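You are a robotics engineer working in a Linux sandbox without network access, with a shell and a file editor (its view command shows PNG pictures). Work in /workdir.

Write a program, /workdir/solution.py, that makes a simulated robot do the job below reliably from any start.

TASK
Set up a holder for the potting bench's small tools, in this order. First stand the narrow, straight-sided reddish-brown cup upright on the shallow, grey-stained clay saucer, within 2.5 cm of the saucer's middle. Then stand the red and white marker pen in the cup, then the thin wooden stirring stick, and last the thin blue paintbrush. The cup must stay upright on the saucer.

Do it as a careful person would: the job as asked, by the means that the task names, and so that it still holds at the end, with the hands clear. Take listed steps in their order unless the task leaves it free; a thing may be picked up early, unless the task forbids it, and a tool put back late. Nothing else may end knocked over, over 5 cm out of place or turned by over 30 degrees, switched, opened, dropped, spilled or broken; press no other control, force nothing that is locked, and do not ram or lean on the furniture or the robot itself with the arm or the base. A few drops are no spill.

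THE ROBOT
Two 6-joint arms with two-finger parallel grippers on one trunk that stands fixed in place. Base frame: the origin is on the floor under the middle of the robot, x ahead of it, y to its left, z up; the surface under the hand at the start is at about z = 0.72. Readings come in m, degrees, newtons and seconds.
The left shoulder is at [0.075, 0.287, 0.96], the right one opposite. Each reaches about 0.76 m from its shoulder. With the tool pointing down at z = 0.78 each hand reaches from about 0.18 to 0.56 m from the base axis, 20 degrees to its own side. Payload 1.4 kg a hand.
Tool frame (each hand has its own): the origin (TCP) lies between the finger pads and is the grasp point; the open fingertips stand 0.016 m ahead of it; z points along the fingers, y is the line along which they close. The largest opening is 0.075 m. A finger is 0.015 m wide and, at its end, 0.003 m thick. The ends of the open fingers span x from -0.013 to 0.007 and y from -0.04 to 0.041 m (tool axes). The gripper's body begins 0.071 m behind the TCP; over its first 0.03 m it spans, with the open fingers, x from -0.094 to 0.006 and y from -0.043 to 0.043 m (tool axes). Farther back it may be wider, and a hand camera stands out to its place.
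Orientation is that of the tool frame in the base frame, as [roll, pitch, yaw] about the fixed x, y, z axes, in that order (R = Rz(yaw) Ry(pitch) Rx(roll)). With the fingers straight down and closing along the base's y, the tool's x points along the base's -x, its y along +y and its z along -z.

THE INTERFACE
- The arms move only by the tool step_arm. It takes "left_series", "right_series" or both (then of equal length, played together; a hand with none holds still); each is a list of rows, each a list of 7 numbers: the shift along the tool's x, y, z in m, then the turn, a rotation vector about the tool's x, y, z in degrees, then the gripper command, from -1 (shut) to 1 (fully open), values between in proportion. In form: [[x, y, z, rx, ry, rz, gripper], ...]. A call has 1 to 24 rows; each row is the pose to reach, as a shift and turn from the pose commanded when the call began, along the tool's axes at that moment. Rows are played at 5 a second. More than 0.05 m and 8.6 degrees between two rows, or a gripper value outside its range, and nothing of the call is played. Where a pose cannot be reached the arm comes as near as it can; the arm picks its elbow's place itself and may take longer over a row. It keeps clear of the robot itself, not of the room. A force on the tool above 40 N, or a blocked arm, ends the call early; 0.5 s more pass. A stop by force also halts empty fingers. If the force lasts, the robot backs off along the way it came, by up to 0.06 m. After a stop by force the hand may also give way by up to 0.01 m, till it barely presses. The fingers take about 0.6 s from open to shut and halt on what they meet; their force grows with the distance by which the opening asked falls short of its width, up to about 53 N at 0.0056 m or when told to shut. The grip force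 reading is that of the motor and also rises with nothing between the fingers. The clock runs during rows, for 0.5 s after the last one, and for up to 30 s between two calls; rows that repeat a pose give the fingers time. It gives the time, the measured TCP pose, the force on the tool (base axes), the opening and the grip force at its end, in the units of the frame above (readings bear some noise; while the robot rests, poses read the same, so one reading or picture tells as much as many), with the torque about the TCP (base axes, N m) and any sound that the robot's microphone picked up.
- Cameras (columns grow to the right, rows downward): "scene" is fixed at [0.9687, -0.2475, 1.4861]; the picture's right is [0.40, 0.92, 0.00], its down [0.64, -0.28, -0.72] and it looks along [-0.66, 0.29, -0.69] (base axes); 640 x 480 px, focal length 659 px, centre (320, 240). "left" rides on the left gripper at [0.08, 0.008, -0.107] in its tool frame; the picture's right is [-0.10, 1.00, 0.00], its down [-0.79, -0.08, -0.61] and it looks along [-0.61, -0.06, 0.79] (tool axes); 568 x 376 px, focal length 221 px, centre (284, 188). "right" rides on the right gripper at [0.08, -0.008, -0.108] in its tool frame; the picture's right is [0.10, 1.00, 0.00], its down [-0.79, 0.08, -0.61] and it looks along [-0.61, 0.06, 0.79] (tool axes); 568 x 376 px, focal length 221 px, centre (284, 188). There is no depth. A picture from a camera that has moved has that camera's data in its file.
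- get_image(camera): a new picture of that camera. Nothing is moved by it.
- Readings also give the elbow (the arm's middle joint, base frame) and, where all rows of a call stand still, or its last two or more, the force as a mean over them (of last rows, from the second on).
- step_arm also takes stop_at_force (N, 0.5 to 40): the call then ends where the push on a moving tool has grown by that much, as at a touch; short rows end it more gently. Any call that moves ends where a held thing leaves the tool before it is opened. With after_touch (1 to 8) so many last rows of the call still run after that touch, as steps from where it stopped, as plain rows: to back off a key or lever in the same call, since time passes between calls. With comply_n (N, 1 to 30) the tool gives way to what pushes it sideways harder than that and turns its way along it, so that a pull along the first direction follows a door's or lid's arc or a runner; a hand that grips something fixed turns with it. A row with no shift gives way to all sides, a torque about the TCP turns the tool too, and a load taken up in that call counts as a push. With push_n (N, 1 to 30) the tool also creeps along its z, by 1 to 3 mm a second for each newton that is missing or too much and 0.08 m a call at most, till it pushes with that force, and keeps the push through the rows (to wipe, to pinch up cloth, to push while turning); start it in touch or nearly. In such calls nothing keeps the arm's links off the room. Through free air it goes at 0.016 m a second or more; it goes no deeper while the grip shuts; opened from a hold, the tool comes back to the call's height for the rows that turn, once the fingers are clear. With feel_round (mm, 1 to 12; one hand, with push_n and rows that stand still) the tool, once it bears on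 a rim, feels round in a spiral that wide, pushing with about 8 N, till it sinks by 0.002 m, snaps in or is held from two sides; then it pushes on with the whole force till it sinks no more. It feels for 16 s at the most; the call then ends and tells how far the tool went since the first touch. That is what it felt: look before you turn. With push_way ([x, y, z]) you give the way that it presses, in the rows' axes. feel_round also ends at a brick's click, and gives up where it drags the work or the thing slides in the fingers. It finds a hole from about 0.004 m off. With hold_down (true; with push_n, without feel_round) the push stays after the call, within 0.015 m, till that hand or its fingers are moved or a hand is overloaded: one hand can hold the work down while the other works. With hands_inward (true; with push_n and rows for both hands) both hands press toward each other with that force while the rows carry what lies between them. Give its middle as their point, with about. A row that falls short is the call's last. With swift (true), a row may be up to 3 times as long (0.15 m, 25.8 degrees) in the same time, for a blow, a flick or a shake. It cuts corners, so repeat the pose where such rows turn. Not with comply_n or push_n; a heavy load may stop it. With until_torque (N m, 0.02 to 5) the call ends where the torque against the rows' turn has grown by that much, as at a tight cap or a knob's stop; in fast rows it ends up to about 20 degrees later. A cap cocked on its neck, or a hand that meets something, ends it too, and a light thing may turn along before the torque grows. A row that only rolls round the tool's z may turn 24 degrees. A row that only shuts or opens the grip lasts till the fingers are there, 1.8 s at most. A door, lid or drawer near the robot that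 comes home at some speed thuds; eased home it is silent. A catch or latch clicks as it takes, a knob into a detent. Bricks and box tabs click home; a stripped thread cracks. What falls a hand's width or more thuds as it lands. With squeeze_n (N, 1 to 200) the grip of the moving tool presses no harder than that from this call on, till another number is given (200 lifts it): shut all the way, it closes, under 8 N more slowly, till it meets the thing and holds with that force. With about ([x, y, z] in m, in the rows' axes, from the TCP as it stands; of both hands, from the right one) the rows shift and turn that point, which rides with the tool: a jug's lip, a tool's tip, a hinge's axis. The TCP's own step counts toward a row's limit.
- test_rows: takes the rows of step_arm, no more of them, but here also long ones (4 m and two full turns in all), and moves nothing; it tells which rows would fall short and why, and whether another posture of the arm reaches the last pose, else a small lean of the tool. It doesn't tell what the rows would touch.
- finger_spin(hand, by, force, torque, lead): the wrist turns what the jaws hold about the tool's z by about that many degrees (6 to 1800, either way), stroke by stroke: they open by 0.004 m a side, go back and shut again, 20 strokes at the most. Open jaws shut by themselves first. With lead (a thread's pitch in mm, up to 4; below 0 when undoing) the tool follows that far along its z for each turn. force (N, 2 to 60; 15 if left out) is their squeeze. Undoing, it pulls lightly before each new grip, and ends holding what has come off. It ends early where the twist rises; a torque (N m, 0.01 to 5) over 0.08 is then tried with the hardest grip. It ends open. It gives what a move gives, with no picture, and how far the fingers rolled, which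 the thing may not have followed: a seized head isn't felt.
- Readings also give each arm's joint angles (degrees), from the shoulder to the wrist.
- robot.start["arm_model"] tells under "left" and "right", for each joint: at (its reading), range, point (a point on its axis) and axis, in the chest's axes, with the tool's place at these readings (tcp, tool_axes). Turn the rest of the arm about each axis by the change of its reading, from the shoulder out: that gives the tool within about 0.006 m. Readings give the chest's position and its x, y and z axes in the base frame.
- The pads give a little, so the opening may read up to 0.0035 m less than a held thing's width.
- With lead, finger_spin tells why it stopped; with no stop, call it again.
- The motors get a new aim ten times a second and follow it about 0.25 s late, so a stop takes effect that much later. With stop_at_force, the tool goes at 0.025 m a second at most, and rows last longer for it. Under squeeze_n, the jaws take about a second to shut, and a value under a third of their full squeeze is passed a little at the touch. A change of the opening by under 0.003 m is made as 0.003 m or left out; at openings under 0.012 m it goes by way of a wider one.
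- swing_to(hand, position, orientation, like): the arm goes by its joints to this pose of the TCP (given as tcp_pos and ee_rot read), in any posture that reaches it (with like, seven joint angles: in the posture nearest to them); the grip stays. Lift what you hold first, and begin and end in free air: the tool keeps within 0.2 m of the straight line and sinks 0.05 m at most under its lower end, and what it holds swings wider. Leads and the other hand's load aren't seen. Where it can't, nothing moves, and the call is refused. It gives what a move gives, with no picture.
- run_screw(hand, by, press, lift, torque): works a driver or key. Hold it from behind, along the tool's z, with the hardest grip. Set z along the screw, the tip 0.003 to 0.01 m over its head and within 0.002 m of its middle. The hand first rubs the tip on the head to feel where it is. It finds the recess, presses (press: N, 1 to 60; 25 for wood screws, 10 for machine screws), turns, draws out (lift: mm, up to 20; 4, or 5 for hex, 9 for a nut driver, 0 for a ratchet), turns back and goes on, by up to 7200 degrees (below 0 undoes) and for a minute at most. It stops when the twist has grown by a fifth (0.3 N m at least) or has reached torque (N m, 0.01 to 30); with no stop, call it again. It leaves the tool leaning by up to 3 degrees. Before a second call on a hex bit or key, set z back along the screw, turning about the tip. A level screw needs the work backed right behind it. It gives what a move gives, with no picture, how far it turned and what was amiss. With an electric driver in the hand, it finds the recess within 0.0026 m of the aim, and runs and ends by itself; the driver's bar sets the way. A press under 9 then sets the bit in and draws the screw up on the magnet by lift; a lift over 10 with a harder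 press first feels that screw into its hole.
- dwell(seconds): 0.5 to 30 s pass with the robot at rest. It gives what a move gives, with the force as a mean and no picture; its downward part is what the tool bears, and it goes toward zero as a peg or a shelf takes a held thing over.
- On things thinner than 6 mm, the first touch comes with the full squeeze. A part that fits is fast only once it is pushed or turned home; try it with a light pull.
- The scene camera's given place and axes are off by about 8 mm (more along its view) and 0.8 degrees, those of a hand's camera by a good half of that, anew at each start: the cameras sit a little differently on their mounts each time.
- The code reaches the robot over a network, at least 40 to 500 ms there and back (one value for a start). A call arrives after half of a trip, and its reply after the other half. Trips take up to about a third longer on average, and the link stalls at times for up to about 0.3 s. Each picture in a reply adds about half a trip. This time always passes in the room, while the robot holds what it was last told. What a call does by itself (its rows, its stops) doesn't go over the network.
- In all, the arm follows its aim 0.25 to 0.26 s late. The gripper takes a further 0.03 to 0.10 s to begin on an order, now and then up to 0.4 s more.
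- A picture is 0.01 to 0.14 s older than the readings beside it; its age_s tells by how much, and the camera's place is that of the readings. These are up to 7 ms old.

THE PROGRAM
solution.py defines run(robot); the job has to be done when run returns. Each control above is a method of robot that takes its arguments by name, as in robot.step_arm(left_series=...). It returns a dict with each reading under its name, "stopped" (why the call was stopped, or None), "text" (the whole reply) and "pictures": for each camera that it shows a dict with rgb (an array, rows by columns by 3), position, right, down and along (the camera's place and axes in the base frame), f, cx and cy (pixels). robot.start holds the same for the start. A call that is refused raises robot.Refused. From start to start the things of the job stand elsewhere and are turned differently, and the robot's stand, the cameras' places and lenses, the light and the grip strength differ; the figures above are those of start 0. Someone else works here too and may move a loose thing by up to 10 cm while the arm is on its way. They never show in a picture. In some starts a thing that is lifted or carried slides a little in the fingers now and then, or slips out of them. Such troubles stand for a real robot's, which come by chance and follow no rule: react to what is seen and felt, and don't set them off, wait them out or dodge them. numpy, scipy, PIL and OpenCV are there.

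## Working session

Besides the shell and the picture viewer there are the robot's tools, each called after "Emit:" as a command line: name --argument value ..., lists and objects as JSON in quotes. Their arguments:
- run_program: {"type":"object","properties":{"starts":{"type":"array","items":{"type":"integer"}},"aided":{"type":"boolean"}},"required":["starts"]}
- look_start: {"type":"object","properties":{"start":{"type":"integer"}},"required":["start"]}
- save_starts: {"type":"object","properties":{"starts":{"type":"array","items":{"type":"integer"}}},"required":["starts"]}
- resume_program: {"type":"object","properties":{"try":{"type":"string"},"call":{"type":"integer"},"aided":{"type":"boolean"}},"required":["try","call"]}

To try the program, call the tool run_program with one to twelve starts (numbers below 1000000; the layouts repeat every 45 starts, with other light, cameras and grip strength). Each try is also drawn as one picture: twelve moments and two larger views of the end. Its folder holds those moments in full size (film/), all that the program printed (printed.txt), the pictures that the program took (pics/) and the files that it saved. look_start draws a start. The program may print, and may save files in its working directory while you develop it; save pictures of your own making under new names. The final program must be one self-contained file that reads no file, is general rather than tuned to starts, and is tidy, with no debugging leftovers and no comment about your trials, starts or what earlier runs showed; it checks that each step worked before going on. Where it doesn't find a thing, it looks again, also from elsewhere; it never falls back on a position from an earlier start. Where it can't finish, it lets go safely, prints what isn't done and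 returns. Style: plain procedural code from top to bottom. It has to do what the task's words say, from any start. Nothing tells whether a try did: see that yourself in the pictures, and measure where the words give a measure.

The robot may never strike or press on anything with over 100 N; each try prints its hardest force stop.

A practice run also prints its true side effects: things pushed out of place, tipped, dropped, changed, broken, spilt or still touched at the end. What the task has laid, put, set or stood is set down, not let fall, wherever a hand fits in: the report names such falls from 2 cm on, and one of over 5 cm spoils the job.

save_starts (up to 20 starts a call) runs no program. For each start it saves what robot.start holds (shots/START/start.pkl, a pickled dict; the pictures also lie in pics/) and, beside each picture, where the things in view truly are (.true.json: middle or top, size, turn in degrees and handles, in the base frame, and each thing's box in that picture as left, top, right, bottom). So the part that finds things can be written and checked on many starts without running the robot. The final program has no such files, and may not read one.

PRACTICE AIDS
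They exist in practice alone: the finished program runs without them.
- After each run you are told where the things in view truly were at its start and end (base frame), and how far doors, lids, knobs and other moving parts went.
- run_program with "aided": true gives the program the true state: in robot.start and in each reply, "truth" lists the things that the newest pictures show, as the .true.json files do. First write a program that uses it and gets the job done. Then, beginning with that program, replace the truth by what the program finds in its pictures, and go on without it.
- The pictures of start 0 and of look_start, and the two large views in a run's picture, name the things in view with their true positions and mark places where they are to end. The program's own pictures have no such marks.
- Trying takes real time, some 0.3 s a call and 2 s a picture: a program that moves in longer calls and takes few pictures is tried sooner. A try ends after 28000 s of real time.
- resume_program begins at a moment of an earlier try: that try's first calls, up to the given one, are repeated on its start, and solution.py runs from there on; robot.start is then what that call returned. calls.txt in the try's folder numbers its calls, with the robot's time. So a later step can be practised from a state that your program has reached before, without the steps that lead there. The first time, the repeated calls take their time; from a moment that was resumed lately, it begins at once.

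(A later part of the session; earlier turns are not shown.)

```bash
cd /workdir; wc -l src/*.py; cat src/00_head.py src/10_pics.py src/20_bench.py
```

```text
  139 src/00_head.py
   89 src/10_pics.py
  163 src/20_bench.py
  234 src/30_things.py
  126 src/40_room.py
  111 src/50_motion.py
  229 src/60_plan.py
  316 src/70_job.py
 1407 total
"""Stand the cup on the saucer, then the marker, the stick and the brush in the cup.

The bench's texture serves as a map: every hand picture is matched to it, which gives the
true pose of that hand whatever its motors read. Things are found by fitting their outlines
to the pictures, and every grasp and path is chosen among sampled ones for reach and room.
A thing's pose is its foot (the middle of one end) and its axis. Units are m and rad.
"""
from itertools import combinations, product
from types import SimpleNamespace as Record

import cv2
import numpy as np
from scipy import ndimage
from scipy.linalg import block_diag
from scipy.optimize import least_squares
from scipy.spatial import ConvexHull
from scipy.spatial.distance import cdist
from scipy.spatial.transform import Rotation

BENCH = 0.72
UP = np.array([0.0, 0.0, 1.0])
HANDS = ("left", "right")
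OTHER = {"left": "right", "right": "left"}
DEG = np.pi / 180
RNG = np.random.default_rng(0)


# ---------------------------------------------------------------- geometry and kinematics

ARM_BASE = {"left": np.array([0.06, 0.3, 0.96]), "right": np.array([0.06, -0.3, 0.96])}
SHOULDER, UPPER_ARM, FOREARM, FOREARM_KINK, WRIST_LINK = 0.02, 0.264, 0.2522, 13.76 * DEG, 0.074
WRIST_TO_TCP = np.array([0.044, 0.0, 0.1663])
JOINT_LOW = np.array([-148, -88, 26, -88, -82, -118]) * DEG
JOINT_HIGH = np.array([148, 118, 175, 88, 82, 118]) * DEG
FULL_OPENING = 0.075


def dot(a, b):
    return np.einsum("...i,...i->...", a, b)


def norm(v):
    return np.sqrt(dot(v, v))


def unit(v):
    return v / np.maximum(norm(v), 1e-9)[..., None]


def turn(rotvec):
    return Rotation.from_rotvec(rotvec).as_matrix()


def rotvec(R):
    return Rotation.from_matrix(R).as_rotvec()


def apply(R, v):
    return np.einsum("...ij,...j->...i", R, v)


def in_batches(function, rows, size):
    return np.concatenate([function(rows[i:i + size]) for i in range(0, max(len(rows), 1), size)])


def heading(angle):
    """The level unit vector at that azimuth."""
    return np.stack([np.cos(angle), np.sin(angle), np.zeros_like(angle)], -1)


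def azimuth(v):
    return np.arctan2(v[..., 1], v[..., 0])


def triad(first, second):
    """Axes, as columns: along the first direction, toward the second one, and across both."""
    third = unit(np.cross(first, second))
    return np.stack(np.broadcast_arrays(first, np.cross(third, first), third), -1)


def forward(hand, q):
    """TCP position, tool axes, and the shoulder, elbow, fourth joint, wrist and fifth axis."""
    q1, q2, q3, q4, q5, q6 = (q[..., i, None] for i in range(6))
    out, side = heading(q1[..., 0]), heading(q1[..., 0] + np.pi / 2)

    def link(angle):
        return np.sin(angle) * out + np.cos(angle) * UP

    pitch = q2 + q3 + q4
    shoulder = ARM_BASE[hand] + SHOULDER * out
    elbow = shoulder + UPPER_ARM * link(q2)
    fourth = elbow + FOREARM * link(q2 + q3 - FOREARM_KINK)
    wrist = fourth + WRIST_LINK * link(pitch)
    z = np.cos(q5) * link(pitch) + np.sin(q5) * side
    fifth_axis = link(pitch + np.pi / 2)
    x = np.cos(q6) * fifth_axis + np.sin(q6) * np.cross(z, fifth_axis)
    R = np.stack([x, np.cross(z, x), z], -1)
    return wrist + R @ WRIST_TO_TCP, R, (shoulder, elbow, fourth, wrist, fifth_axis)


def inverse(hand, p, R):
    """Elbow-up joint angles. Out of reach, the third one falls below its range."""
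    wrist = p - R @ WRIST_TO_TCP - ARM_BASE[hand]
    q1 = azimuth(wrist)
    out, side = heading(q1), heading(q1 + np.pi / 2)
    x, z = R[..., 0], R[..., 2]
    q5 = np.arcsin(np.clip(dot(z, side), -1, 1))
    pitch = np.arctan2(dot(z, out), z[..., 2]) % (2 * np.pi)
    fifth_axis = np.cos(pitch)[..., None] * out - np.sin(pitch)[..., None] * UP
    q6 = np.arctan2(dot(x, np.cross(z, fifth_axis)), dot(x, fifth_axis))
    far = dot(wrist, out) - SHOULDER - WRIST_LINK * np.sin(pitch)
    high = wrist[..., 2] - WRIST_LINK * np.cos(pitch)
    cosine = (far**2 + high**2 - UPPER_ARM**2 - FOREARM**2) / (2 * UPPER_ARM * FOREARM)
    bend = np.arccos(np.clip(cosine, -1, 1))
    q2 = np.arctan2(far, high) - np.arctan2(FOREARM * np.sin(bend), UPPER_ARM + FOREARM * np.cos(bend))
    q3 = bend + FOREARM_KINK
    return np.stack([q1, q2, q3, pitch - q2 - q3, q5, q6], -1)


def joint_room(q):
    return np.minimum(q - JOINT_LOW, JOINT_HIGH - q).min(-1)


def pose_gap(pose, start):
    """Shift and rotation vector, in base axes, from one pose to another."""
    return np.concatenate([pose[0] - start[0], rotvec(pose[1] @ np.swapaxes(start[1], -1, -2))], -1)


def displaced(pose, gap):
    return pose[0] + gap[..., :3], turn(gap[..., 3:]) @ pose[1]


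def raised(pose, height):
    return pose[0] + height * UP, pose[1]


def jacobian(hand, q):
    pose = forward(hand, q)
    return np.stack([pose_gap(forward(hand, q + step), pose) for step in 1e-5 * np.eye(6)], -1) / 1e-5
# ---------------------------------------------------------------- pictures

RED, CLAY, WOOD, BLUE, WHITE, LIGHT = range(6)
HUES = ((0, 16, 0.45), (-32, 24, 0.25), (-81, 43, 0.18), (120, 35, 0.25))  # hue, half width, full chroma
GRIPPER_IN_PICTURE = np.array([(208, 140), (246, 140), (240, 250), (328, 250), (322, 140), (360, 140), (475, 255), (455, 376),
                               (113, 376), (93, 255)])


def project(camera, points):
    seen = (points - camera.t) @ camera.R
    return camera.centre + camera.f * seen[..., :2] / np.maximum(seen[..., 2:], 1e-4)


def back_project(camera, pixels, height=BENCH):
    """Where the pixels' rays meet a level plane; rays that miss it end far away."""
    flat = (pixels - camera.centre) / camera.f
    rays = np.concatenate([flat, np.ones_like(flat[..., :1])], -1) @ camera.R.T
    return camera.t + rays * (height - camera.t[2]) / np.minimum(rays[..., 2:], -1e-3)


def shifted(camera, change):
    """The camera moved by a shift and a rotation vector."""
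    return Record(t=camera.t + change[:3], R=turn(change[3:6]) @ camera.R, f=camera.f, centre=camera.centre)


def in_work_area(points):
    return (points[..., 0] > 0.1) & (points[..., 0] < 0.9) & (np.abs(points[..., 1]) < 0.7)


def to_bytes(values):
    return np.clip(100 * values + 150.5, 0, 255).astype(np.uint8)


def from_bytes(values):
    return (values.astype(np.float32) - 150) / 100


def make_view(name, picture):
    """A picture as colour maps, white-balanced on the bench, with the pose of its camera."""
    axes = np.stack([picture["right"], picture["down"], picture["along"]], 1)
    view = Record(name=name, t=np.array(picture["position"], float), R=Rotation.from_matrix(axes).as_matrix(),
                  f=picture["f"], centre=np.array([picture["cx"], picture["cy"]]) - 0.5)
    rgb = cv2.GaussianBlur(picture["rgb"].astype(np.float32), (0, 0), 0.5) + 8
    rows, columns = view.shape = rgb.shape[:2]
    unhidden = np.ones(view.shape, np.uint8)
    if name in HANDS:
        cv2.fillPoly(unhidden, [GRIPPER_IN_PICTURE], 0)
    grey = rgb.mean(2)
    colour = np.log(np.dstack([rgb[..., 0] / rgb[..., 1], rgb[..., 2] / rgb[..., 1], grey]))
    u, v = np.meshgrid(np.arange(0, columns, 3), np.arange(0, rows, 3))
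    middling = (grey[v, u] > 100) & (grey[v, u] < 215)
    bench = middling & (unhidden[v, u] > 0) & in_work_area(back_project(view, np.dstack([u, v])))
    sample = colour[v, u][bench if bench.sum() > 220 else grey[v, u] >= np.median(grey)]
    white = np.median(sample, 0)
    off_white = norm(sample[:, :2] - white[:2])
    colour -= np.median(sample[off_white <= np.median(off_white)], 0)
    a, b, light = np.moveaxis(colour, -1, 0)
    hue, chroma = np.degrees(np.arctan2(b, a)), np.hypot(a, b)
    maps = [np.clip(2 - 2 * np.abs(hue - middle) / half, 0, 1) * np.clip((chroma - 0.04) / full, 0, 1)
            for middle, half, full in HUES]
    maps[WOOD] *= np.clip(3 + 4 * light, 0, 1)
    maps += [np.clip(light / 0.35, 0, 1) * np.clip(2 - chroma / 0.17, 0, 1), light]
    view.maps = np.array([[to_bytes(cv2.GaussianBlur(m, (0, 0), blur) if blur else m) for m in maps] for blur in range(3)])
    colour = cv2.GaussianBlur(colour, (0, 0), 0.9)
    plain = (norm(colour[..., :2]) < 0.11) & (colour[..., 2] > -0.65) & (grey < 240) & (unhidden > 0)
    view.bench_coloured = cv2.morphologyEx(plain.astype(np.uint8), cv2.MORPH_CLOSE, np.ones((3, 3), np.uint8))
    return view


def read_maps(view, pixels, channel, blur):
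    """The colour maps at those pixels, one channel for each column; NaN outside the picture."""
    rows, columns = view.shape
    u, v = pixels[..., 0].astype(np.float32), pixels[..., 1].astype(np.float32)
    values = cv2.remap(view.maps[blur].reshape(-1, columns), u, v + channel * rows, cv2.INTER_LINEAR)
    return np.where((u >= 0) & (u <= columns - 1) & (v >= 0) & (v <= rows - 1), from_bytes(values), np.nan)


def climb(score, x, spread, blurs, tries=200):
    """Maximise score(candidates, blur) by sampling ever closer round the best ones."""
    spread = np.diag(np.square(spread))
    for blur in blurs:
        candidates = RNG.multivariate_normal(x, spread, tries, method="cholesky")
        candidates[0] = x
        best = candidates[np.argsort(-score(candidates, blur))[:max(10, tries // 40)]]
        x = np.average(best, 0, 0.75 ** np.arange(len(best)))
        spread = 0.2 * spread + 0.7 * np.cov(best.T)
    return x, score(x[None], 0)[0]




# ---------------------------------------------------------------- where the hands truly are

MAP_STEP = 0.0015
MAP = np.dstack(np.meshgrid(np.arange(0.03, 0.95, MAP_STEP), np.arange(-0.7, 0.7, MAP_STEP), BENCH, indexing="ij")).astype(np.float32)
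MATCH_ERROR = 0.0006
JOINT_OFFSET = np.array([0.7, 0.5, 0.7, 3, 2.5, 2.5]) * DEG
POSE_OFFSET = np.repeat([0.004, 0.3 * DEG], 3)
TOOL_DOWN = np.array([0, 0, 100, 80, 0, 0]) * DEG
JOINT_PLAY = np.array([0.2, 0.3, 0.3, 0.5, 0.5, 0.5]) * DEG
POSE_PLAY = np.repeat([0.002, 0.3 * DEG], 3)
LENS_DOUBT = np.array([0.005, 0.005, 0.009])
FINGER_BACK = np.array([(12, 2.3), (7, 3.2), (0, 4.5), (-11, 6.4), (-20, 9.6), (-32, 14.5), (-44, 19.5)]) / 1000  # z, thickness
FINGER_SLOPE = np.array([(-8, 12.6), (-12, 8.2), (-16, 3.7), (-20, -1.5), (-27, -12.4), (-34, -23)]) / 1000  # x, z


def flatten(view):
    """The bench's fine texture as seen from straight above, and where the view shows it."""
    sight = MAP - view.t.astype(np.float32)
    ahead = sight @ view.R.astype(np.float32)
    depth = np.maximum(ahead[..., 2], 0.02)
    pixels = ahead[..., :2] * (float(view.f) / depth)[..., None] + view.centre.astype(np.float32)
    seen = cv2.remap(cv2.erode(view.bench_coloured, np.ones((5, 5), np.uint8)), pixels, None, cv2.INTER_NEAREST) > 0
    seen &= (depth > 0.02) & (-sight[..., 2] > 0.3 * norm(sight))
    sharp, soft = (cv2.remap(from_bytes(m), pixels, None, cv2.INTER_LINEAR) for m in view.maps[:2, LIGHT])
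    softness = np.clip((MAP_STEP * float(view.f) / depth - 1) / 1.5, 0, 1)
    weight = seen.astype(np.float32)
    light = (sharp + softness * (soft - sharp)) * weight
    fine, coarse = (cv2.GaussianBlur(light, (0, 0), s) / np.maximum(cv2.GaussianBlur(weight, (0, 0), s), 1e-3) for s in (1, 7))
    return Record(texture=(fine - coarse) * weight, seen=seen)


def extend_map(w, view):
    part = flatten(view)
    new = part.seen & ~w.map.seen
    w.map.texture[new], w.map.seen[new] = part.texture[new], True


def match_patches(w, view, half, reach, stride):
    """Where patches of the view seem to lie on the bench, and where the map has them."""
    part = flatten(view)
    filled, mapped = (cv2.blur(m.seen.astype(np.float32), (2 * half + 1,) * 2) for m in (part, w.map))
    edge = half + reach
    pairs = []
    for i, j in np.argwhere(((filled > 0.85) & (mapped > 0.6))[edge:-edge:stride, edge:-edge:stride]) * stride + edge:
        likeness = cv2.matchTemplate(w.map.texture[i - edge:i + edge + 1, j - edge:j + edge + 1],
                                     part.texture[i - half:i + half + 1, j - half:j + half + 1], cv2.TM_CCOEFF_NORMED)
        _, peak, _, (b, a) = cv2.minMaxLoc(likeness)
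        if peak > 0.45 and 0 < min(a, b) and max(a, b) < 2 * reach:
            before, after = likeness[[a - 1, a], [b, b - 1]], likeness[[a + 1, a], [b, b + 1]]
            shift = np.array([a, b]) - reach + (before - after) / (2 * (before + after) - 4 * peak - 1e-9)
            pairs.append([MAP[i, j], MAP[i, j] + np.r_[shift * MAP_STEP, 0]])
    return np.reshape(pairs, (-1, 2, 3)).swapaxes(0, 1)


def gap_covariance(hand, first, second):
    """How the gaps between read and true pose go together; each row is a posture and its age.

    The joints' offsets turn the tool, but hardly shift it while it points down.
    """
    near = np.exp(-norm(first[:, None] - second[None]) / 1.5)
    levers = [jacobian(hand, q[:, :6]) - jacobian(hand, TOOL_DOWN) * (np.arange(6) < 3)[:, None] for q in (first, second)]
    blocks = np.einsum("aik,abk,bjk->aibj", levers[0], JOINT_OFFSET**2 + near[..., None] * JOINT_PLAY**2, levers[1])
    return blocks.reshape(6 * len(first), -1) + np.kron(near, np.diag(POSE_PLAY**2)) + np.kron(near**0, np.diag(POSE_OFFSET**2))


def sighted_postures(arm):
    return np.array([np.r_[view.q, 0.03 * age] for age, view in enumerate(reversed(arm.sights))])[::-1]


def expected_gap(arm, q):
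    """The gap from read to true pose at those motor angles, as the matched pictures imply."""
    if not arm.sights:
        return np.zeros_like(q)
    known = sighted_postures(arm)
    doubt = gap_covariance(arm.hand, known, known) + block_diag(*(view.doubt for view in arm.sights))
    weights = np.linalg.solve(doubt, np.concatenate([view.gap for view in arm.sights]))
    asked = np.pad(q.reshape(-1, 6), ((0, 0), (0, 1)))
    return (gap_covariance(arm.hand, asked, known) @ weights).reshape(q.shape)


def true_pose(arm):
    return displaced(forward(arm.hand, arm.q), expected_gap(arm, arm.q))


def motor_angles(arm, pose):
    q = inverse(arm.hand, *pose)
    for _ in range(3):
        q = inverse(arm.hand, *displaced(pose, -expected_gap(arm, q)))
    return q


def place_camera(arm, view, gap):
    p, R = displaced(forward(arm.hand, view.q), gap)
    view.t, view.R = p + R @ arm.lens, R @ arm.mount[1]


def match_errors(arm, view, gap, points):
    place_camera(arm, view, gap)
    return (back_project(view, view.matched) - points)[:, :2].ravel() / MATCH_ERROR


def register(w, arm, view):
    """Place a hand's picture on the map. If it shows enough of the bench, it counts as a sight of the hand."""
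    gap = guess = expected_gap(arm, view.q)
    for half, reach, stride in ((18, 36, 16), (14, 10, 12), (12, 4, 10))[len(arm.sights) > 2:]:
        place_camera(arm, view, gap)
        seeming, points = match_patches(w, view, half, reach, stride)
        agree = np.zeros(len(points), bool)
        if len(points) >= 10:
            agree = cv2.findHomography(seeming[:, :2], points[:, :2], cv2.RANSAC, reach * 0.0001 + 0.0012)[1][:, 0] > 0
        if agree.sum() < 10:
            break
        view.matched, view.points = project(view, seeming[agree]), points[agree]
        solved = least_squares(lambda x: np.r_[match_errors(arm, view, x, view.points), (x - guess) / (10 * POSE_PLAY)],
                               gap, loss="soft_l1", x_scale=POSE_PLAY)
        gap = solved.x
    view.exact = agree.sum() >= max(30, len(agree) / 2)
    if view.exact:
        view.gap, view.doubt = gap, 6 * np.linalg.inv(solved.jac.T @ solved.jac) + np.diag((0.15 * POSE_PLAY) ** 2)
        arm.sights.append(Record(**{**vars(view), "maps": None, "bench_coloured": None}))
    place_camera(arm, view, expected_gap(arm, view.q))


def find_lens(arm, views):
    """The camera's true place in the tool frame, from the outline of the open fingers."""
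    probes = []
    for side in (1, -1):
        face = side * FULL_OPENING / 2
        probes += [[(0.007, face + side * thickness, z), (0, side, 0.3)] for z, thickness in FINGER_BACK]
        probes += [[(x, face + side * 0.0005, z), (0, -side, 0)] for x, z in FINGER_SLOPE]
        probes += [[(0.007, face + side * 0.0015, 0.015), (0.6, 0, 0.8)]]
    points, outward = np.swapaxes(probes, 0, 1)
    camera = Record(t=np.zeros(3), R=arm.mount[1], f=views[0].f, centre=views[0].centre)
    outward = unit(project(camera, points - arm.lens + 1e-4 * outward) - project(camera, points - arm.lens))

    def score(x, blur):
        pixels, step = project(camera, points - arm.mount[0] - (x @ camera.R.T)[:, None]), (1.2 + blur) * outward
        contrast = [read_maps(view, pixels + step, LIGHT, blur) - read_maps(view, pixels - step, LIGHT, blur) for view in views]
        return np.clip(contrast, -0.2, 0.7).mean((0, 2)) - 0.002 * norm(x / LENS_DOUBT) ** 2

    starts = RNG.uniform(-3.5, 3.5, (40000, 3)) * LENS_DOUBT
    x = starts[np.argmax(in_batches(lambda x: score(x, 2), starts, 2000))]
    return arm.mount[0] + camera.R @ climb(score, x, 0.4 * LENS_DOUBT, (2, 1, 1, 0, 0, 0), 1000)[0]


def true_up_scene_camera(w, scene):
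    """The scene camera's pose at which the hands' pictures agree with a flat bench and with the arms."""
    arms = [arm for arm in w.arms.values() if arm.sights]
    sights = [(arm, view, project(scene, view.points)) for arm in arms for view in arm.sights]
    doubt = block_diag(*(gap_covariance(arm.hand, sighted_postures(arm), sighted_postures(arm)) for arm in arms))
    whiten = np.linalg.inv(np.linalg.cholesky(block_diag(np.diag(np.repeat([0.01, 0.8 * DEG], 3) ** 2), doubt)))

    def errors(x):
        camera = shifted(scene, x[:6])
        scale = (camera.t[2] - BENCH) / (scene.t[2] - BENCH)
        matches = [match_errors(arm, view, gap, back_project(camera, pixels)) / (2 * scale)
                   for (arm, view, pixels), gap in zip(sights, x[6:].reshape(-1, 6))]
        return np.concatenate([whiten @ x] + matches)

    start = np.concatenate([np.zeros(6)] + [view.gap for _, view, _ in sights])
    return shifted(scene, least_squares(errors, start, x_scale=0.003).x[:6])
```

```bash
cd /workdir; cat src/30_things.py
```

```text
# ---------------------------------------------------------------- finding things

def sides(start, end, radii, count, channel, weight=1.0):
    """Outline samples (height, radius, angle, channel, weight) along both sides of a round body."""
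    return [(start + (end - start) * k, np.interp(k, (0, 1), radii), angle, channel, weight)
            for k in (np.arange(count) + 0.5) / count for angle in (0, np.pi)]


def arc(height, radius, first, last, count, channel, weight=1.0):
    """Outline samples on a circle; 90 degrees is where it bulges toward the top in a picture."""
    return [(height, radius, angle * DEG, channel, weight) for angle in np.linspace(first, last, count)]


def shape(length, radius, tint, tint_at, outline):
    outline = np.array(outline, np.float32)
    outline[:, 4] /= np.abs(outline[:, 4]).sum()
    return Record(length=length, radius=radius, tint=tint, tint_at=tint_at, outline=outline.T)


CUP_BORE, CUP_FLOOR, SAUCER_FLOOR = 0.026, 0.005, 0.005
SHAPES = {
    "cup": shape(0.08, 0.03, CLAY, 0.05,
                 sides(0.005, 0.078, (0.03, 0.03), 8, CLAY) + arc(0.079, 0.03, 15, 165, 7, CLAY, 0.6)
                 + arc(0.001, 0.029, 200, 340, 7, CLAY, 0.7) + arc(0.08, CUP_BORE, 10, 350, 18, LIGHT, -1)
                 + arc(0.08, 0.03, 15, 345, 12, LIGHT, 0.5)),
    "saucer": shape(0.02, 0.07, CLAY, 0.01,
                    arc(0.02, 0.07, -20, 200, 24, CLAY) + arc(0.02, 0.07, 210, 330, 10, CLAY, 0.3)
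                    + arc(0.02, 0.07, 205, 335, 12, LIGHT, 0.7)),
    "marker": shape(0.135, 0.009, RED, 0.022,
                    sides(0.003, 0.044, (0.009, 0.009), 5, RED) + sides(0.05, 0.126, (0.0085, 0.0085), 7, WHITE, 0.8)
                    + sides(0.129, 0.135, (0.007, 0.007), 1, RED) + arc(0.001, 0.007, 240, 300, 3, RED)
                    + arc(0.135, 0.006, 60, 120, 3, RED)),
    "stick": shape(0.181, 0.004, WOOD, 0.09,
                   sides(0, 0.181, (0.004, 0.004), 16, WOOD) + arc(0, 0.003, 270, 270, 1, WOOD, 3)
                   + arc(0.181, 0.003, 90, 90, 1, WOOD, 3)),
    "brush": shape(0.225, 0.0045, BLUE, 0.09,
                   sides(0, 0.13, (0.0017, 0.0045), 11, BLUE) + sides(0.13, 0.165, (0.0045, 0.0037), 4, BLUE)
                   + sides(0.199, 0.217, (0.003, 0.002), 2, WOOD) + arc(0, 0.001, 270, 270, 1, BLUE, 2)
                   + arc(0.165, 0.001, 90, 90, 1, BLUE, 4)),
}
RODS = ("marker", "stick", "brush")
CUP_DEPTH = SHAPES["cup"].length - CUP_FLOOR
SEEN, FOUND = 0.22, 0.38  # least quality of a fit where a thing is expected, and anywhere else


def ends(name, thing):
    return thing.foot + np.outer([0, SHAPES[name].length], thing.axis)


def outline_score(name, foot, axis, view, blur, sunk=0.0):
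    """How well each pose's outline parts the thing's colours from the rest, from 0 to about 1.

    The lowest part of the thing, as far as it is sunk in another, does not count.
    """
    height, radius, angle, channel, weight = SHAPES[name].outline
    weight = weight * (height * axis[:, 2:] - np.minimum(SHAPES[name].length * axis[:, 2:], 0) > sunk - 1e-4)
    foot, axis = ((foot - view.t) @ view.R).astype(np.float32), (axis @ view.R).astype(np.float32)
    middle = foot + axis * (SHAPES[name].length / 2)
    sight, across = unit(middle), unit(np.cross(axis, middle))
    endwise = dot(axis, sight)[:, None]
    upward = unit(axis - endwise * sight)
    bulge = np.cross(axis, across)
    bulge *= np.where(dot(bulge, upward) < 0, -1, 1).astype(np.float32)[:, None]
    cos, sin = np.cos(angle), np.sin(angle)
    is_side = np.abs(sin) < 1e-3
    tangent = 1 / np.sqrt(np.maximum(1 - (radius / np.maximum(np.abs(dot(foot, bulge)), 1e-3)[:, None]) ** 2, 0.5))
    sideways = radius * cos * np.where(is_side, tangent, 1)
    flat_cos = cos * (np.abs(endwise) + 0.05)
    step = (1.3 + 1.2 * blur) * middle[:, 2:] / view.f
    pair = []
    for reach in (-np.minimum(step, np.where(is_side, radius, 1)), step):
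        reach = reach / np.hypot(flat_cos, sin)
        x, y, z = (foot[:, i, None] + height * axis[:, i, None] + (sideways + reach * flat_cos) * across[:, i, None]
                   + radius * sin * bulge[:, i, None] + reach * sin * upward[:, i, None] for i in range(3))
        scale = view.f / np.maximum(z, 1e-4)
        pair.append(read_maps(view, np.dstack([x * scale, y * scale]) + view.centre, channel, blur))
    inside, outside = pair
    contrast = np.where(channel == LIGHT, np.clip(2.5 * (inside - outside), -1, 1),
                        inside - np.where(channel == CLAY, 1, 1.4) * outside)
    return dot(np.nan_to_num(contrast), weight) / np.maximum(np.abs(weight).sum(1), 0.3)


def fit(name, state, views, to_pose, starts, spread, penalty, keep, sunk=0.0):
    """The pose to_pose(x) that fits all views best, searched from the most promising starts."""
    def score(x, blur):
        foot, axis = to_pose(x)
        return sum(outline_score(name, foot, axis, view, blur, sunk) for view in views) - penalty(x)

    coarse = 2 if name in RODS else 1
    rough = in_batches(lambda x: score(x, coarse), starts, 1000)
    found = []
    for _ in range(keep):
        x = starts[np.argmax(rough)]
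        found.append(climb(score, x, spread, (coarse, coarse, 1, 1, 0, 0, 0)))
        rough[norm((starts - x) / spread) < 3] = -np.inf
    x, total = climb(score, max(found, key=lambda f: f[1])[0], 0.4 * np.array(spread), (1, 0, 0, 0, 0))
    foot, axis = to_pose(x[None])
    scores = [outline_score(name, foot, axis, view, 0, sunk)[0] for view in views]
    return Record(foot=foot[0], axis=axis[0], state=state, total=total, quality=max(scores), eye=views[np.argmax(scores)].t)


def fit_near(name, state, views, to_pose, x, doubt, spread):
    """The best pose within about that doubt of x; what the views leave open stays as it is."""
    starts = x + RNG.normal(size=(3000, len(x))) * doubt * RNG.uniform(0.3, 2, (3000, 1))
    return fit(name, state, views, to_pose, starts, spread, lambda y: 0.02 * np.log1p(((y - x) / doubt) ** 2).sum(1), 2)


def tinted_spots(name, views, height, count):
    """Random points on a level plane that show the thing's main colour in one of the views."""
    spots = [np.array([[0.4, 0.0, height]])]
    for view in views:
        tint = from_bytes(view.maps[0, SHAPES[name].tint])
        if name in RODS:
            tint = tint - cv2.GaussianBlur(tint, (0, 0), 10)
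        points = back_project(view, np.argwhere(tint > 0.3)[:, ::-1], height)
        spots.append(points[in_work_area(points)])
    spots = np.unique(np.round(np.concatenate(spots) / 0.002), axis=0) * 0.002
    return spots[RNG.integers(len(spots), size=count)]


def find_lying(name, views, near=None):
    """A thing that lies on the bench, anywhere or close to a pose."""
    body, spread = SHAPES[name], [0.005, 0.005, 0.04]

    def to_pose(x):
        axis = heading(x[:, 2])
        return np.c_[x[:, :2], np.full(len(x), BENCH + body.radius)] - body.tint_at * axis, axis

    if near:
        x = np.r_[(near.foot + body.tint_at * near.axis)[:2], azimuth(near.axis)]
        return fit_near(name, "lying", views, to_pose, x, [0.004, 0.004, 0.03], spread)
    starts = np.c_[tinted_spots(name, views, BENCH + body.radius, 30000)[:, :2], RNG.uniform(-np.pi, np.pi, 30000)]
    return fit(name, "lying", views, to_pose, starts, spread, lambda x: 0, 6)


def find_standing(name, views, saucer=None, near=None):
    """The cup or the saucer, upright, anywhere or close to a pose."""
    def to_pose(x):
        on_saucer = norm(x - saucer.foot[:2]) < 0.05 if saucer else np.zeros(len(x))
        return np.c_[x, BENCH + SAUCER_FLOOR * on_saucer], np.tile(UP, (len(x), 1))

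    if near:
        return fit_near(name, "standing", views, to_pose, near.foot[:2], [0.006, 0.006], [0.004, 0.004])
    starts = tinted_spots(name, views, BENCH + SHAPES[name].tint_at, 12000)[:, :2]
    starts = starts + RNG.normal(size=starts.shape) * SHAPES[name].radius / 3
    return fit(name, "standing", views, to_pose, starts, [0.004, 0.004], lambda x: 0, 4)


def find_propped(name, views, flat):
    """A thing that rests on other things, from the flat pose that looks like it in one view."""
    body = SHAPES[name]
    anchor = flat.foot + body.tint_at * flat.axis
    sight = unit(flat.eye - anchor)
    frame = triad(flat.axis, sight)

    def to_pose(x):
        axis = turn(x[:, 3:] @ frame[:, 1:].T) @ flat.axis
        return anchor + x[:, :1] * axis + x[:, 1:2] * sight + x[:, 2:3] * frame[:, 2] - body.tint_at * axis, axis

    def penalty(x):
        foot, axis = to_pose(x)
        lowest = foot[:, 2] + np.minimum(body.length * axis[:, 2], 0) - body.radius * norm(axis[:, :2]) - BENCH
        return 0.1 * len(views) ** 0.5 + 60 * np.maximum(-lowest - 0.002, 0) + 2 * np.maximum(lowest, 0)

    starts = RNG.uniform([-0.02, 0, -0.002, -0.02, -1.2], [0.02, 0.12, 0.002, 0.02, 1.2], (12000, 5))
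    starts[::2] *= [1, 0.3, 1, 1, 0.3]
    return fit(name, "propped", views, to_pose, starts, [0.005, 0.004, 0.002, 0.02, 0.05], penalty, 3)


def find_in_cup(name, views, cup):
    """A rod that stands in the cup either way up, from the part that shows above the rim."""
    body = SHAPES[name]

    def to_pose(x):
        foot = cup.foot + np.c_[x[:, :2], CUP_FLOOR + np.abs(x[:, 4])]
        axis = unit(np.c_[x[:, 2:4] - x[:, :2], CUP_DEPTH - np.abs(x[:, 4])])
        flip = x[:, 5:] > 0
        return foot + flip * body.length * axis, np.where(flip, -axis, axis)

    def penalty(x):
        outside = np.maximum(np.maximum(norm(x[:, :2]), norm(x[:, 2:4])) + body.radius - CUP_BORE - 0.002, 0)
        return 60 * outside + 8 * np.abs(x[:, 4])

    offsets = heading(RNG.uniform(0, 2 * np.pi, (4000, 2)))[..., :2] * RNG.uniform(0, 1, (4000, 2, 1)) ** 0.3
    starts = np.c_[offsets.reshape(-1, 4) * (CUP_BORE - body.radius), np.zeros(4000), RNG.choice([-1, 1], 4000)]
    return fit(name, "in cup", views, to_pose, starts, [0.004] * 4 + [0.002, 0.01], penalty, 4, CUP_DEPTH + 0.003)


def find_close(name, views, thing, pivot, across, sunk=0.0):
    """A thing close to a pose; most likely it has slid along itself or swung about the line across through the pivot."""
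    frame = triad(thing.axis, across)

    def to_pose(x):
        swing = turn(x[:, 3:] @ frame[:, 1:].T)
        return pivot + swing @ (thing.foot - pivot) + x[:, :3] @ frame.T, swing @ thing.axis

    doubt = np.array([0.006, 0.003, 0.003, 0.08, 0.02])
    starts = RNG.normal(size=(6000, 5)) * doubt * RNG.uniform(0.3, [3, 1.5, 1.5, 3, 1.5], (6000, 5))
    starts[::3, 0] = RNG.uniform(-0.05, 0.05, 2000)
    return fit(name, thing.state, views, to_pose, starts, [0.004, 0.002, 0.002, 0.03, 0.015],
               lambda x: 0.02 * np.log1p((x / doubt) ** 2).sum(1) + 0.01 * ((x / doubt)[:, [1, 2, 4]] ** 2).sum(1), 3, sunk)


def find_anywhere(w, name, views):
    """The best fit of a thing in any state that it can be in, or None if it is not to be seen."""
    cup, found = w.things.get("cup"), []
    if name not in RODS:
        found.append(find_standing(name, views, w.things.get("saucer") if name == "cup" else None))
    elif cup and cup.state == "standing":
        found.append(find_in_cup(name, views, cup))
    if name != "saucer":
        found.append(find_lying(name, views))
        propped = find_propped(name, views, found[-1])
        if ends(name, propped)[:, 2].max() > BENCH + SHAPES[name].radius + 0.008:
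            found.append(propped)
    best = max(found, key=lambda thing: thing.total)
    return best if best.quality > FOUND else None


def find_again(w, name, views):
    """A thing where it was, or where someone has put it since, or None if it is not to be seen."""
    old = w.things[name]
    if old.state == "in cup":
        near = elsewhere = find_in_cup(name, views, w.things["cup"])
    elif old.state == "propped":
        near = elsewhere = find_close(name, views, old, ends(name, old).mean(0), np.cross(old.axis, UP))
    elif old.state == "lying":
        near, elsewhere = find_lying(name, views, old), find_lying(name, views)
    else:
        saucer = w.things["saucer"] if name == "cup" else None
        near, elsewhere = find_standing(name, views, saucer, old), find_standing(name, views, saucer)
    if elsewhere.quality > FOUND and elsewhere.total > near.total + 0.1:
        return elsewhere
    return near if near.quality > SEEN else None
```

```bash
cd /workdir; cat src/40_room.py src/50_motion.py
```

```text
# ---------------------------------------------------------------- room for the arms

VOXEL = 0.008
COLUMNS = np.dstack(np.meshgrid(np.arange(0.04, 0.95, VOXEL), np.arange(-0.7, 0.7, VOXEL), BENCH, indexing="ij"))
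LEVELS = np.arange(0, 0.38, VOXEL)
BEAM_FRONT, BEAM_SIDE, BEAM_TOP = 0.172, 0.43, 0.865
HOME_ZONE_TOP = 0.89
HOME_ZONE = np.array([(0, -0.48), (0.38, -0.46), (0.46, -0.3), (0.46, 0.3), (0.38, 0.46), (0, 0.48)])
FINGER_SPHERES = [(x, thickness / 2, z, radius) for z, thickness, radius, xs in (  # in mm, from a finger's inner face
    (12, 2.5, 2.5, (-4, 0, 4)), (5, 3.6, 3.5, (-10, -3.5, 3)), (-4, 5, 4.5, (-17, -7, 2.5)), (-16, 8, 6.5, (-24, -11.5, 0.5)),
    (-30, 14, 9, (-33, -17, -2)), (-46, 20, 12, (-52, -29, -5)), (-66, 26, 15, (-80, -56, -32, -8))) for x in xs]
BODY_SPHERES = [(x, y, -88, 20) for x in (-76, -44, -12) for y in (-32, 0, 32)] + [
    (-44, 0, -120, 35), (-44, 0, -160, 40), (-85, 0, -108, 20), (20, 0, -115, 18), (52, 0, -122, 18), (88, 0, -120, 26)]
HAND_SPHERES = np.array([(x, side * y, z, radius, side * 1000) for x, y, z, radius in FINGER_SPHERES for side in (1, -1)]
                        + [sphere + (0,) for sphere in BODY_SPHERES]) / 1000
BETWEEN_ARMS = 0.035
LINK_RADII = np.array([0.042, 0.045, 0.04, 0.04, 0.05, 0.045])


def inside_hull(points, spots):
    sides = ConvexHull(points).equations
    return (spots @ sides[:, :2].T + sides[:, 2]).max(-1) < -VOXEL


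def bare_bench(views):
    """For each view, the map's cells at which it shows the same flat texture as a view from elsewhere."""
    parts = [flatten(view) for view in views]
    for part in parts:
        part.texture = np.clip(part.texture - cv2.GaussianBlur(part.texture, (0, 0), 4), -0.08, 0.08)
    bare = np.zeros((len(views),) + MAP.shape[:2], np.uint8)
    for i, j in combinations(range(len(views)), 2):
        if norm(views[i].t - views[j].t) > 0.05:
            both = parts[i].seen & parts[j].seen
            a, b = parts[i].texture * both, parts[j].texture * both
            ab, aa, bb = (cv2.GaussianBlur(m, (0, 0), 4) for m in (a * b, a * a, b * b))
            bare[[i, j]] |= both & (ab > 0.7 * np.sqrt(aa * bb) + 1e-5)
    return [cv2.morphologyEx(m, cv2.MORPH_OPEN, np.ones((7, 7), np.uint8)) for m in bare]


def open_bench(bare):
    """For each cell of the map, how far it is from the bench's edge and from what lies on the bench."""
    closed = cv2.morphologyEx(np.max(bare, 0), cv2.MORPH_CLOSE, cv2.getStructuringElement(cv2.MORPH_ELLIPSE, (19, 19)))
    return ndimage.distance_transform_edt(closed) * MAP_STEP


def obstacle_heights(w, views, bare):
    """For each column over the bench, how high it is filled with what the views cannot see the bench past.

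    The things of the job are left out, and a wall keeps the arms between the robot and them.
    """
    heights, columns = np.ones(COLUMNS.shape[:2]), COLUMNS[..., :2]
    for view, seen in zip(views, bare):
        above = view.t[2] - BENCH
        for level in LEVELS[LEVELS < above - 0.05]:
            cells = (view.t[:2] + (columns - view.t[:2]) * above / (above - level) - MAP[0, 0, :2]) / MAP_STEP
            free = cv2.remap(seen, cells[..., ::-1].astype(np.float32), None, cv2.INTER_NEAREST) > 0
            heights[free] = np.minimum(heights[free], level)
    spots = MAP[w.open_bench > 0.015][::10, :2]
    heights[~inside_hull(np.r_[spots, 5 * spots], columns) | (heights < 0.012)] = 0
    heights[inside_hull(HOME_ZONE, columns) & (heights > HOME_ZONE_TOP - BENCH)] = HOME_ZONE_TOP - BENCH
    heights = ndimage.grey_closing(ndimage.grey_opening(heights, 2), 3)
    zone = [HOME_ZONE]
    for name, thing in w.things.items():
        heights[np.min([distance_to(name, thing, COLUMNS + level * UP) for level in LEVELS], 0) < 0.02] = 0
        zone += [(end + 0.15 * heading(np.arange(12) * 30 * DEG))[:, :2] for end in ends(name, thing)]
    return np.where(inside_hull(np.concatenate(zone), columns), heights, 1)


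def map_obstacles(w, heights):
    """Note the distance of each voxel from columns of those heights and from the robot's beam and mast."""
    x, y = COLUMNS[..., 0], np.abs(COLUMNS[..., 1])
    heights = np.maximum(heights, (BEAM_TOP - BENCH) * ((x < BEAM_FRONT) & (y < BEAM_SIDE)) + ((x < 0.05) & (y < 0.06)))
    w.distances = ndimage.distance_transform_edt(LEVELS >= heights[..., None]) * VOXEL - VOXEL / 2


def distance_to(name, thing, points):
    """From a thing's bounding cylinder, less the saucer's hollow; below zero inside it."""
    body = SHAPES[name]
    along = (points - thing.foot) @ thing.axis
    radial = norm(points - thing.foot - along[..., None] * thing.axis) - body.radius
    length = np.interp(radial, (-0.02, -0.006), (SAUCER_FLOOR, body.length)) if name == "saucer" else body.length
    axial = np.abs(along - length / 2) - length / 2
    return np.hypot(np.maximum(radial, 0), np.maximum(axial, 0)) + np.minimum(np.maximum(radial, axial), 0)


def clearance(w, points, ignored):
    """Distance to the nearest obstacle or thing."""
    cells = np.moveaxis(points - COLUMNS[0, 0], -1, 0) / VOXEL
    gaps = [distance_to(name, thing, points) for name, thing in w.things.items() if name != ignored]
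    return np.min(gaps + [ndimage.map_coordinates(w.distances, cells, order=1, mode="nearest")], 0)


def arm_spheres(hand, q, opening, load=None):
    """Centres and radii of spheres that cover the arm and what it holds."""
    p, R, (shoulder, elbow, fourth, wrist, fifth_axis) = forward(hand, q)
    centres = HAND_SPHERES[:, :3] + np.outer(HAND_SPHERES[:, 4], [0, opening / 2, 0])
    radii = HAND_SPHERES[:, 3]
    if load:
        body = SHAPES[load.name]
        ring = body.radius * heading(np.arange(6) * 60 * DEG) @ triad(load.axis, np.array([0.0, 1.0, 0.0]))[:, [1, 2, 0]].T
        skin = np.concatenate([load.foot + k * body.length * load.axis + ring for k in np.linspace(0, 1, 9)])
        centres, radii = np.r_[centres, skin], np.r_[radii, np.full(len(skin), 0.007)]
    links = [wrist - 0.04 * fifth_axis, fourth, (2 * fourth + elbow) / 3, (fourth + 2 * elbow) / 3, elbow, (elbow + shoulder) / 2]
    centres = np.concatenate([p[..., None, :] + centres @ np.swapaxes(R, -1, -2), np.stack(links, -2)], -2)
    return centres, np.r_[radii, LINK_RADII]


def present_spheres(arm):
    return arm_spheres(arm.hand, inverse(arm.hand, *true_pose(arm)), arm.opening, arm.load)


def room(w, hand, q, opening, others, load=None, taking=None):
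    """The arm's least clearance at each posture: 0 is a touch and 1 is comfortable, more for bigger parts.

    While a thing is being taken, that thing does not count and the fingertips may touch the bench.
    """
    def least(postures):
        centres, radii = arm_spheres(hand, postures, opening, load)
        gaps = np.where((radii < 0.007) & bool(taking), 1, centres[..., 2] - BENCH - 0.7 * np.maximum(radii - 0.015, 0))
        gaps = np.minimum(gaps, clearance(w, centres, taking))
        from_others = (cdist(centres.reshape(-1, 3), others[0]) - others[1]).min(1) - BETWEEN_ARMS
        return ((np.minimum(gaps, from_others.reshape(gaps.shape)) - radii) / (0.005 + 0.5 * radii)).min(-1)

    return in_batches(least, q.reshape(-1, 6), 100).reshape(q.shape[:-1])


# ---------------------------------------------------------------- moving and looking

ROW_SHIFT, ROW_TURN = 0.036, 6.5 * DEG
JOINT_LAG = np.array([0.18, 0.72, 0.38, 0.37, 0.3, 0.28]) * DEG
CUP_SAG = np.array([1.3, 1.3, 1.4, 8, 10, 10]) * DEG  # for each metre of lever
SQUEEZE = 22


class Trouble(Exception):
    """A step cannot go on as planned."""


def read_pose(reply, hand):
    return np.array(reply[hand + "_tcp_pos"]), Rotation.from_euler("xyz", reply[hand + "_ee_rot"], degrees=True).as_matrix()


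def note_reply(w, reply):
    w.reply = reply
    for hand, arm in w.arms.items():
        arm.q, arm.width = inverse(hand, *read_pose(reply, hand)), reply[hand + "_grip_width"]


def take_aim(w, arm):
    """Make the pose that the arm is in its commanded pose, from which rows are counted."""
    position, orientation, joints = (list(w.reply[arm.hand + key]) for key in ("_tcp_pos", "_ee_rot", "_joint angles"))
    arm.aim = inverse(arm.hand, *read_pose(w.reply, arm.hand))
    note_reply(w, w.robot.swing_to(hand=arm.hand, position=position, orientation=orientation, like=joints))


def play(w, arm, aims):
    """Command those motor angles as rows, with the arm's present grip."""
    p0, R0, _ = forward(arm.hand, arm.aim)
    p, R, _ = forward(arm.hand, aims)
    grip = 2 * arm.opening / FULL_OPENING - 1
    rows = np.c_[(p - p0) @ R0, rotvec(R0.T @ R) / DEG, np.full(len(p), grip)]
    note_reply(w, w.robot.step_arm(**{arm.hand + "_series": rows.tolist()}, squeeze_n=SQUEEZE))
    arm.aim = aims[-1]
    reason = w.reply["stopped"]
    if not reason and np.abs(arm.aim - arm.q).max() > 6 * DEG:
        reason = "it fell short"
    if reason:
        take_aim(w, arm)
        raise Trouble(f"the {arm.hand} arm stopped: {reason}")
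    if arm.load and not holds(arm, arm.load.name):
        raise Trouble(f"the {arm.load.name} slipped out of the fingers")


def holds(arm, name):
    diameter = 2 * SHAPES[name].radius
    return max(0.002, diameter - 0.009) < arm.width < diameter + 0.005


def set_grip(w, arm, opening):
    arm.opening = opening
    play(w, arm, np.tile(arm.aim, (3, 1)))


def straight_line(start, end, count=30):
    return displaced(start, np.linspace(0, 1, count)[:, None] * pose_gap(end, start))


def glide(w, arm, poses, pace=1.0, touching=False):
    """Ease the true tool along those poses, leading each joint by its sag and by the lag of its friction."""
    path = motor_angles(arm, poses)
    if joint_room(path).min() < -8 * DEG:
        raise Trouble(f"the {arm.hand} arm cannot reach")
    path += np.linspace(1, 0, len(path))[:, None] * (arm.q - path[0])
    steps = pose_gap(forward(arm.hand, path[1:]), forward(arm.hand, path[:-1]))
    effort = np.r_[0, np.cumsum(np.maximum(norm(steps[:, :3]) / ROW_SHIFT, norm(steps[:, 3:]) / ROW_TURN) + 1e-9)] / pace
    marks = np.linspace(0, effort[-1], int(effort[-1] / 13) + 2)
    for begin, end in zip(marks, marks[1:]):
        share = np.linspace(0, 1, int(1.5 * (end - begin)) + 4)[1:]
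        at = begin + (end - begin) * share**2 * (3 - 2 * share)
        q = np.stack([np.interp(at, effort, joint) for joint in path.T], 1)
        way = np.sign(q[-1] - (q[len(q) // 2] if len(q) > 5 else arm.q)) * (np.abs(q - arm.q).max(0) > 0.15 * DEG)
        sag = arm.sag + (CUP_SAG * jacobian(arm.hand, q)[:, 2] if arm.load and arm.load.name == "cup" else 0)
        lead = arm.aim - arm.q
        lead = lead + np.minimum(np.arange(1, len(q) + 1) / 2, 1)[:, None] * (sag + way * JOINT_LAG - lead)
        play(w, arm, np.r_[q + lead, (q + lead)[-1:]])
        if not touching:
            arm.sag = np.clip(arm.sag + 0.5 * (q[-1] - arm.q), -2 * DEG, 2 * DEG)


def move_straight(w, arm, pose, pace=0.3, tolerance=np.inf, touching=False):
    """Move the true tool there in a straight line, and correct it until it is within the tolerance; returns the miss."""
    for _ in range(4):
        glide(w, arm, straight_line(true_pose(arm), pose), pace, touching)
        miss = norm(true_pose(arm)[0] - pose[0])
        if miss > 0.03:
            raise Trouble(f"something is in the way of the {arm.hand} hand")
        if miss < tolerance:
            break
    return miss


def look(w, *cameras):
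    """New views, with the true poses of their cameras."""
    views = []
    for name in cameras:
        view = make_view(name, w.robot.get_image(camera=name)["pictures"][name])
        if name == "scene":
            view.t, view.R, view.exact = w.scene.t, w.scene.R, True
        else:
            arm = w.arms[name]
            R = view.R @ arm.mount[1].T
            arm.q = view.q = inverse(name, view.t - R @ arm.mount[0], R)
            register(w, arm, view)
        views.append(view)
    return views
```

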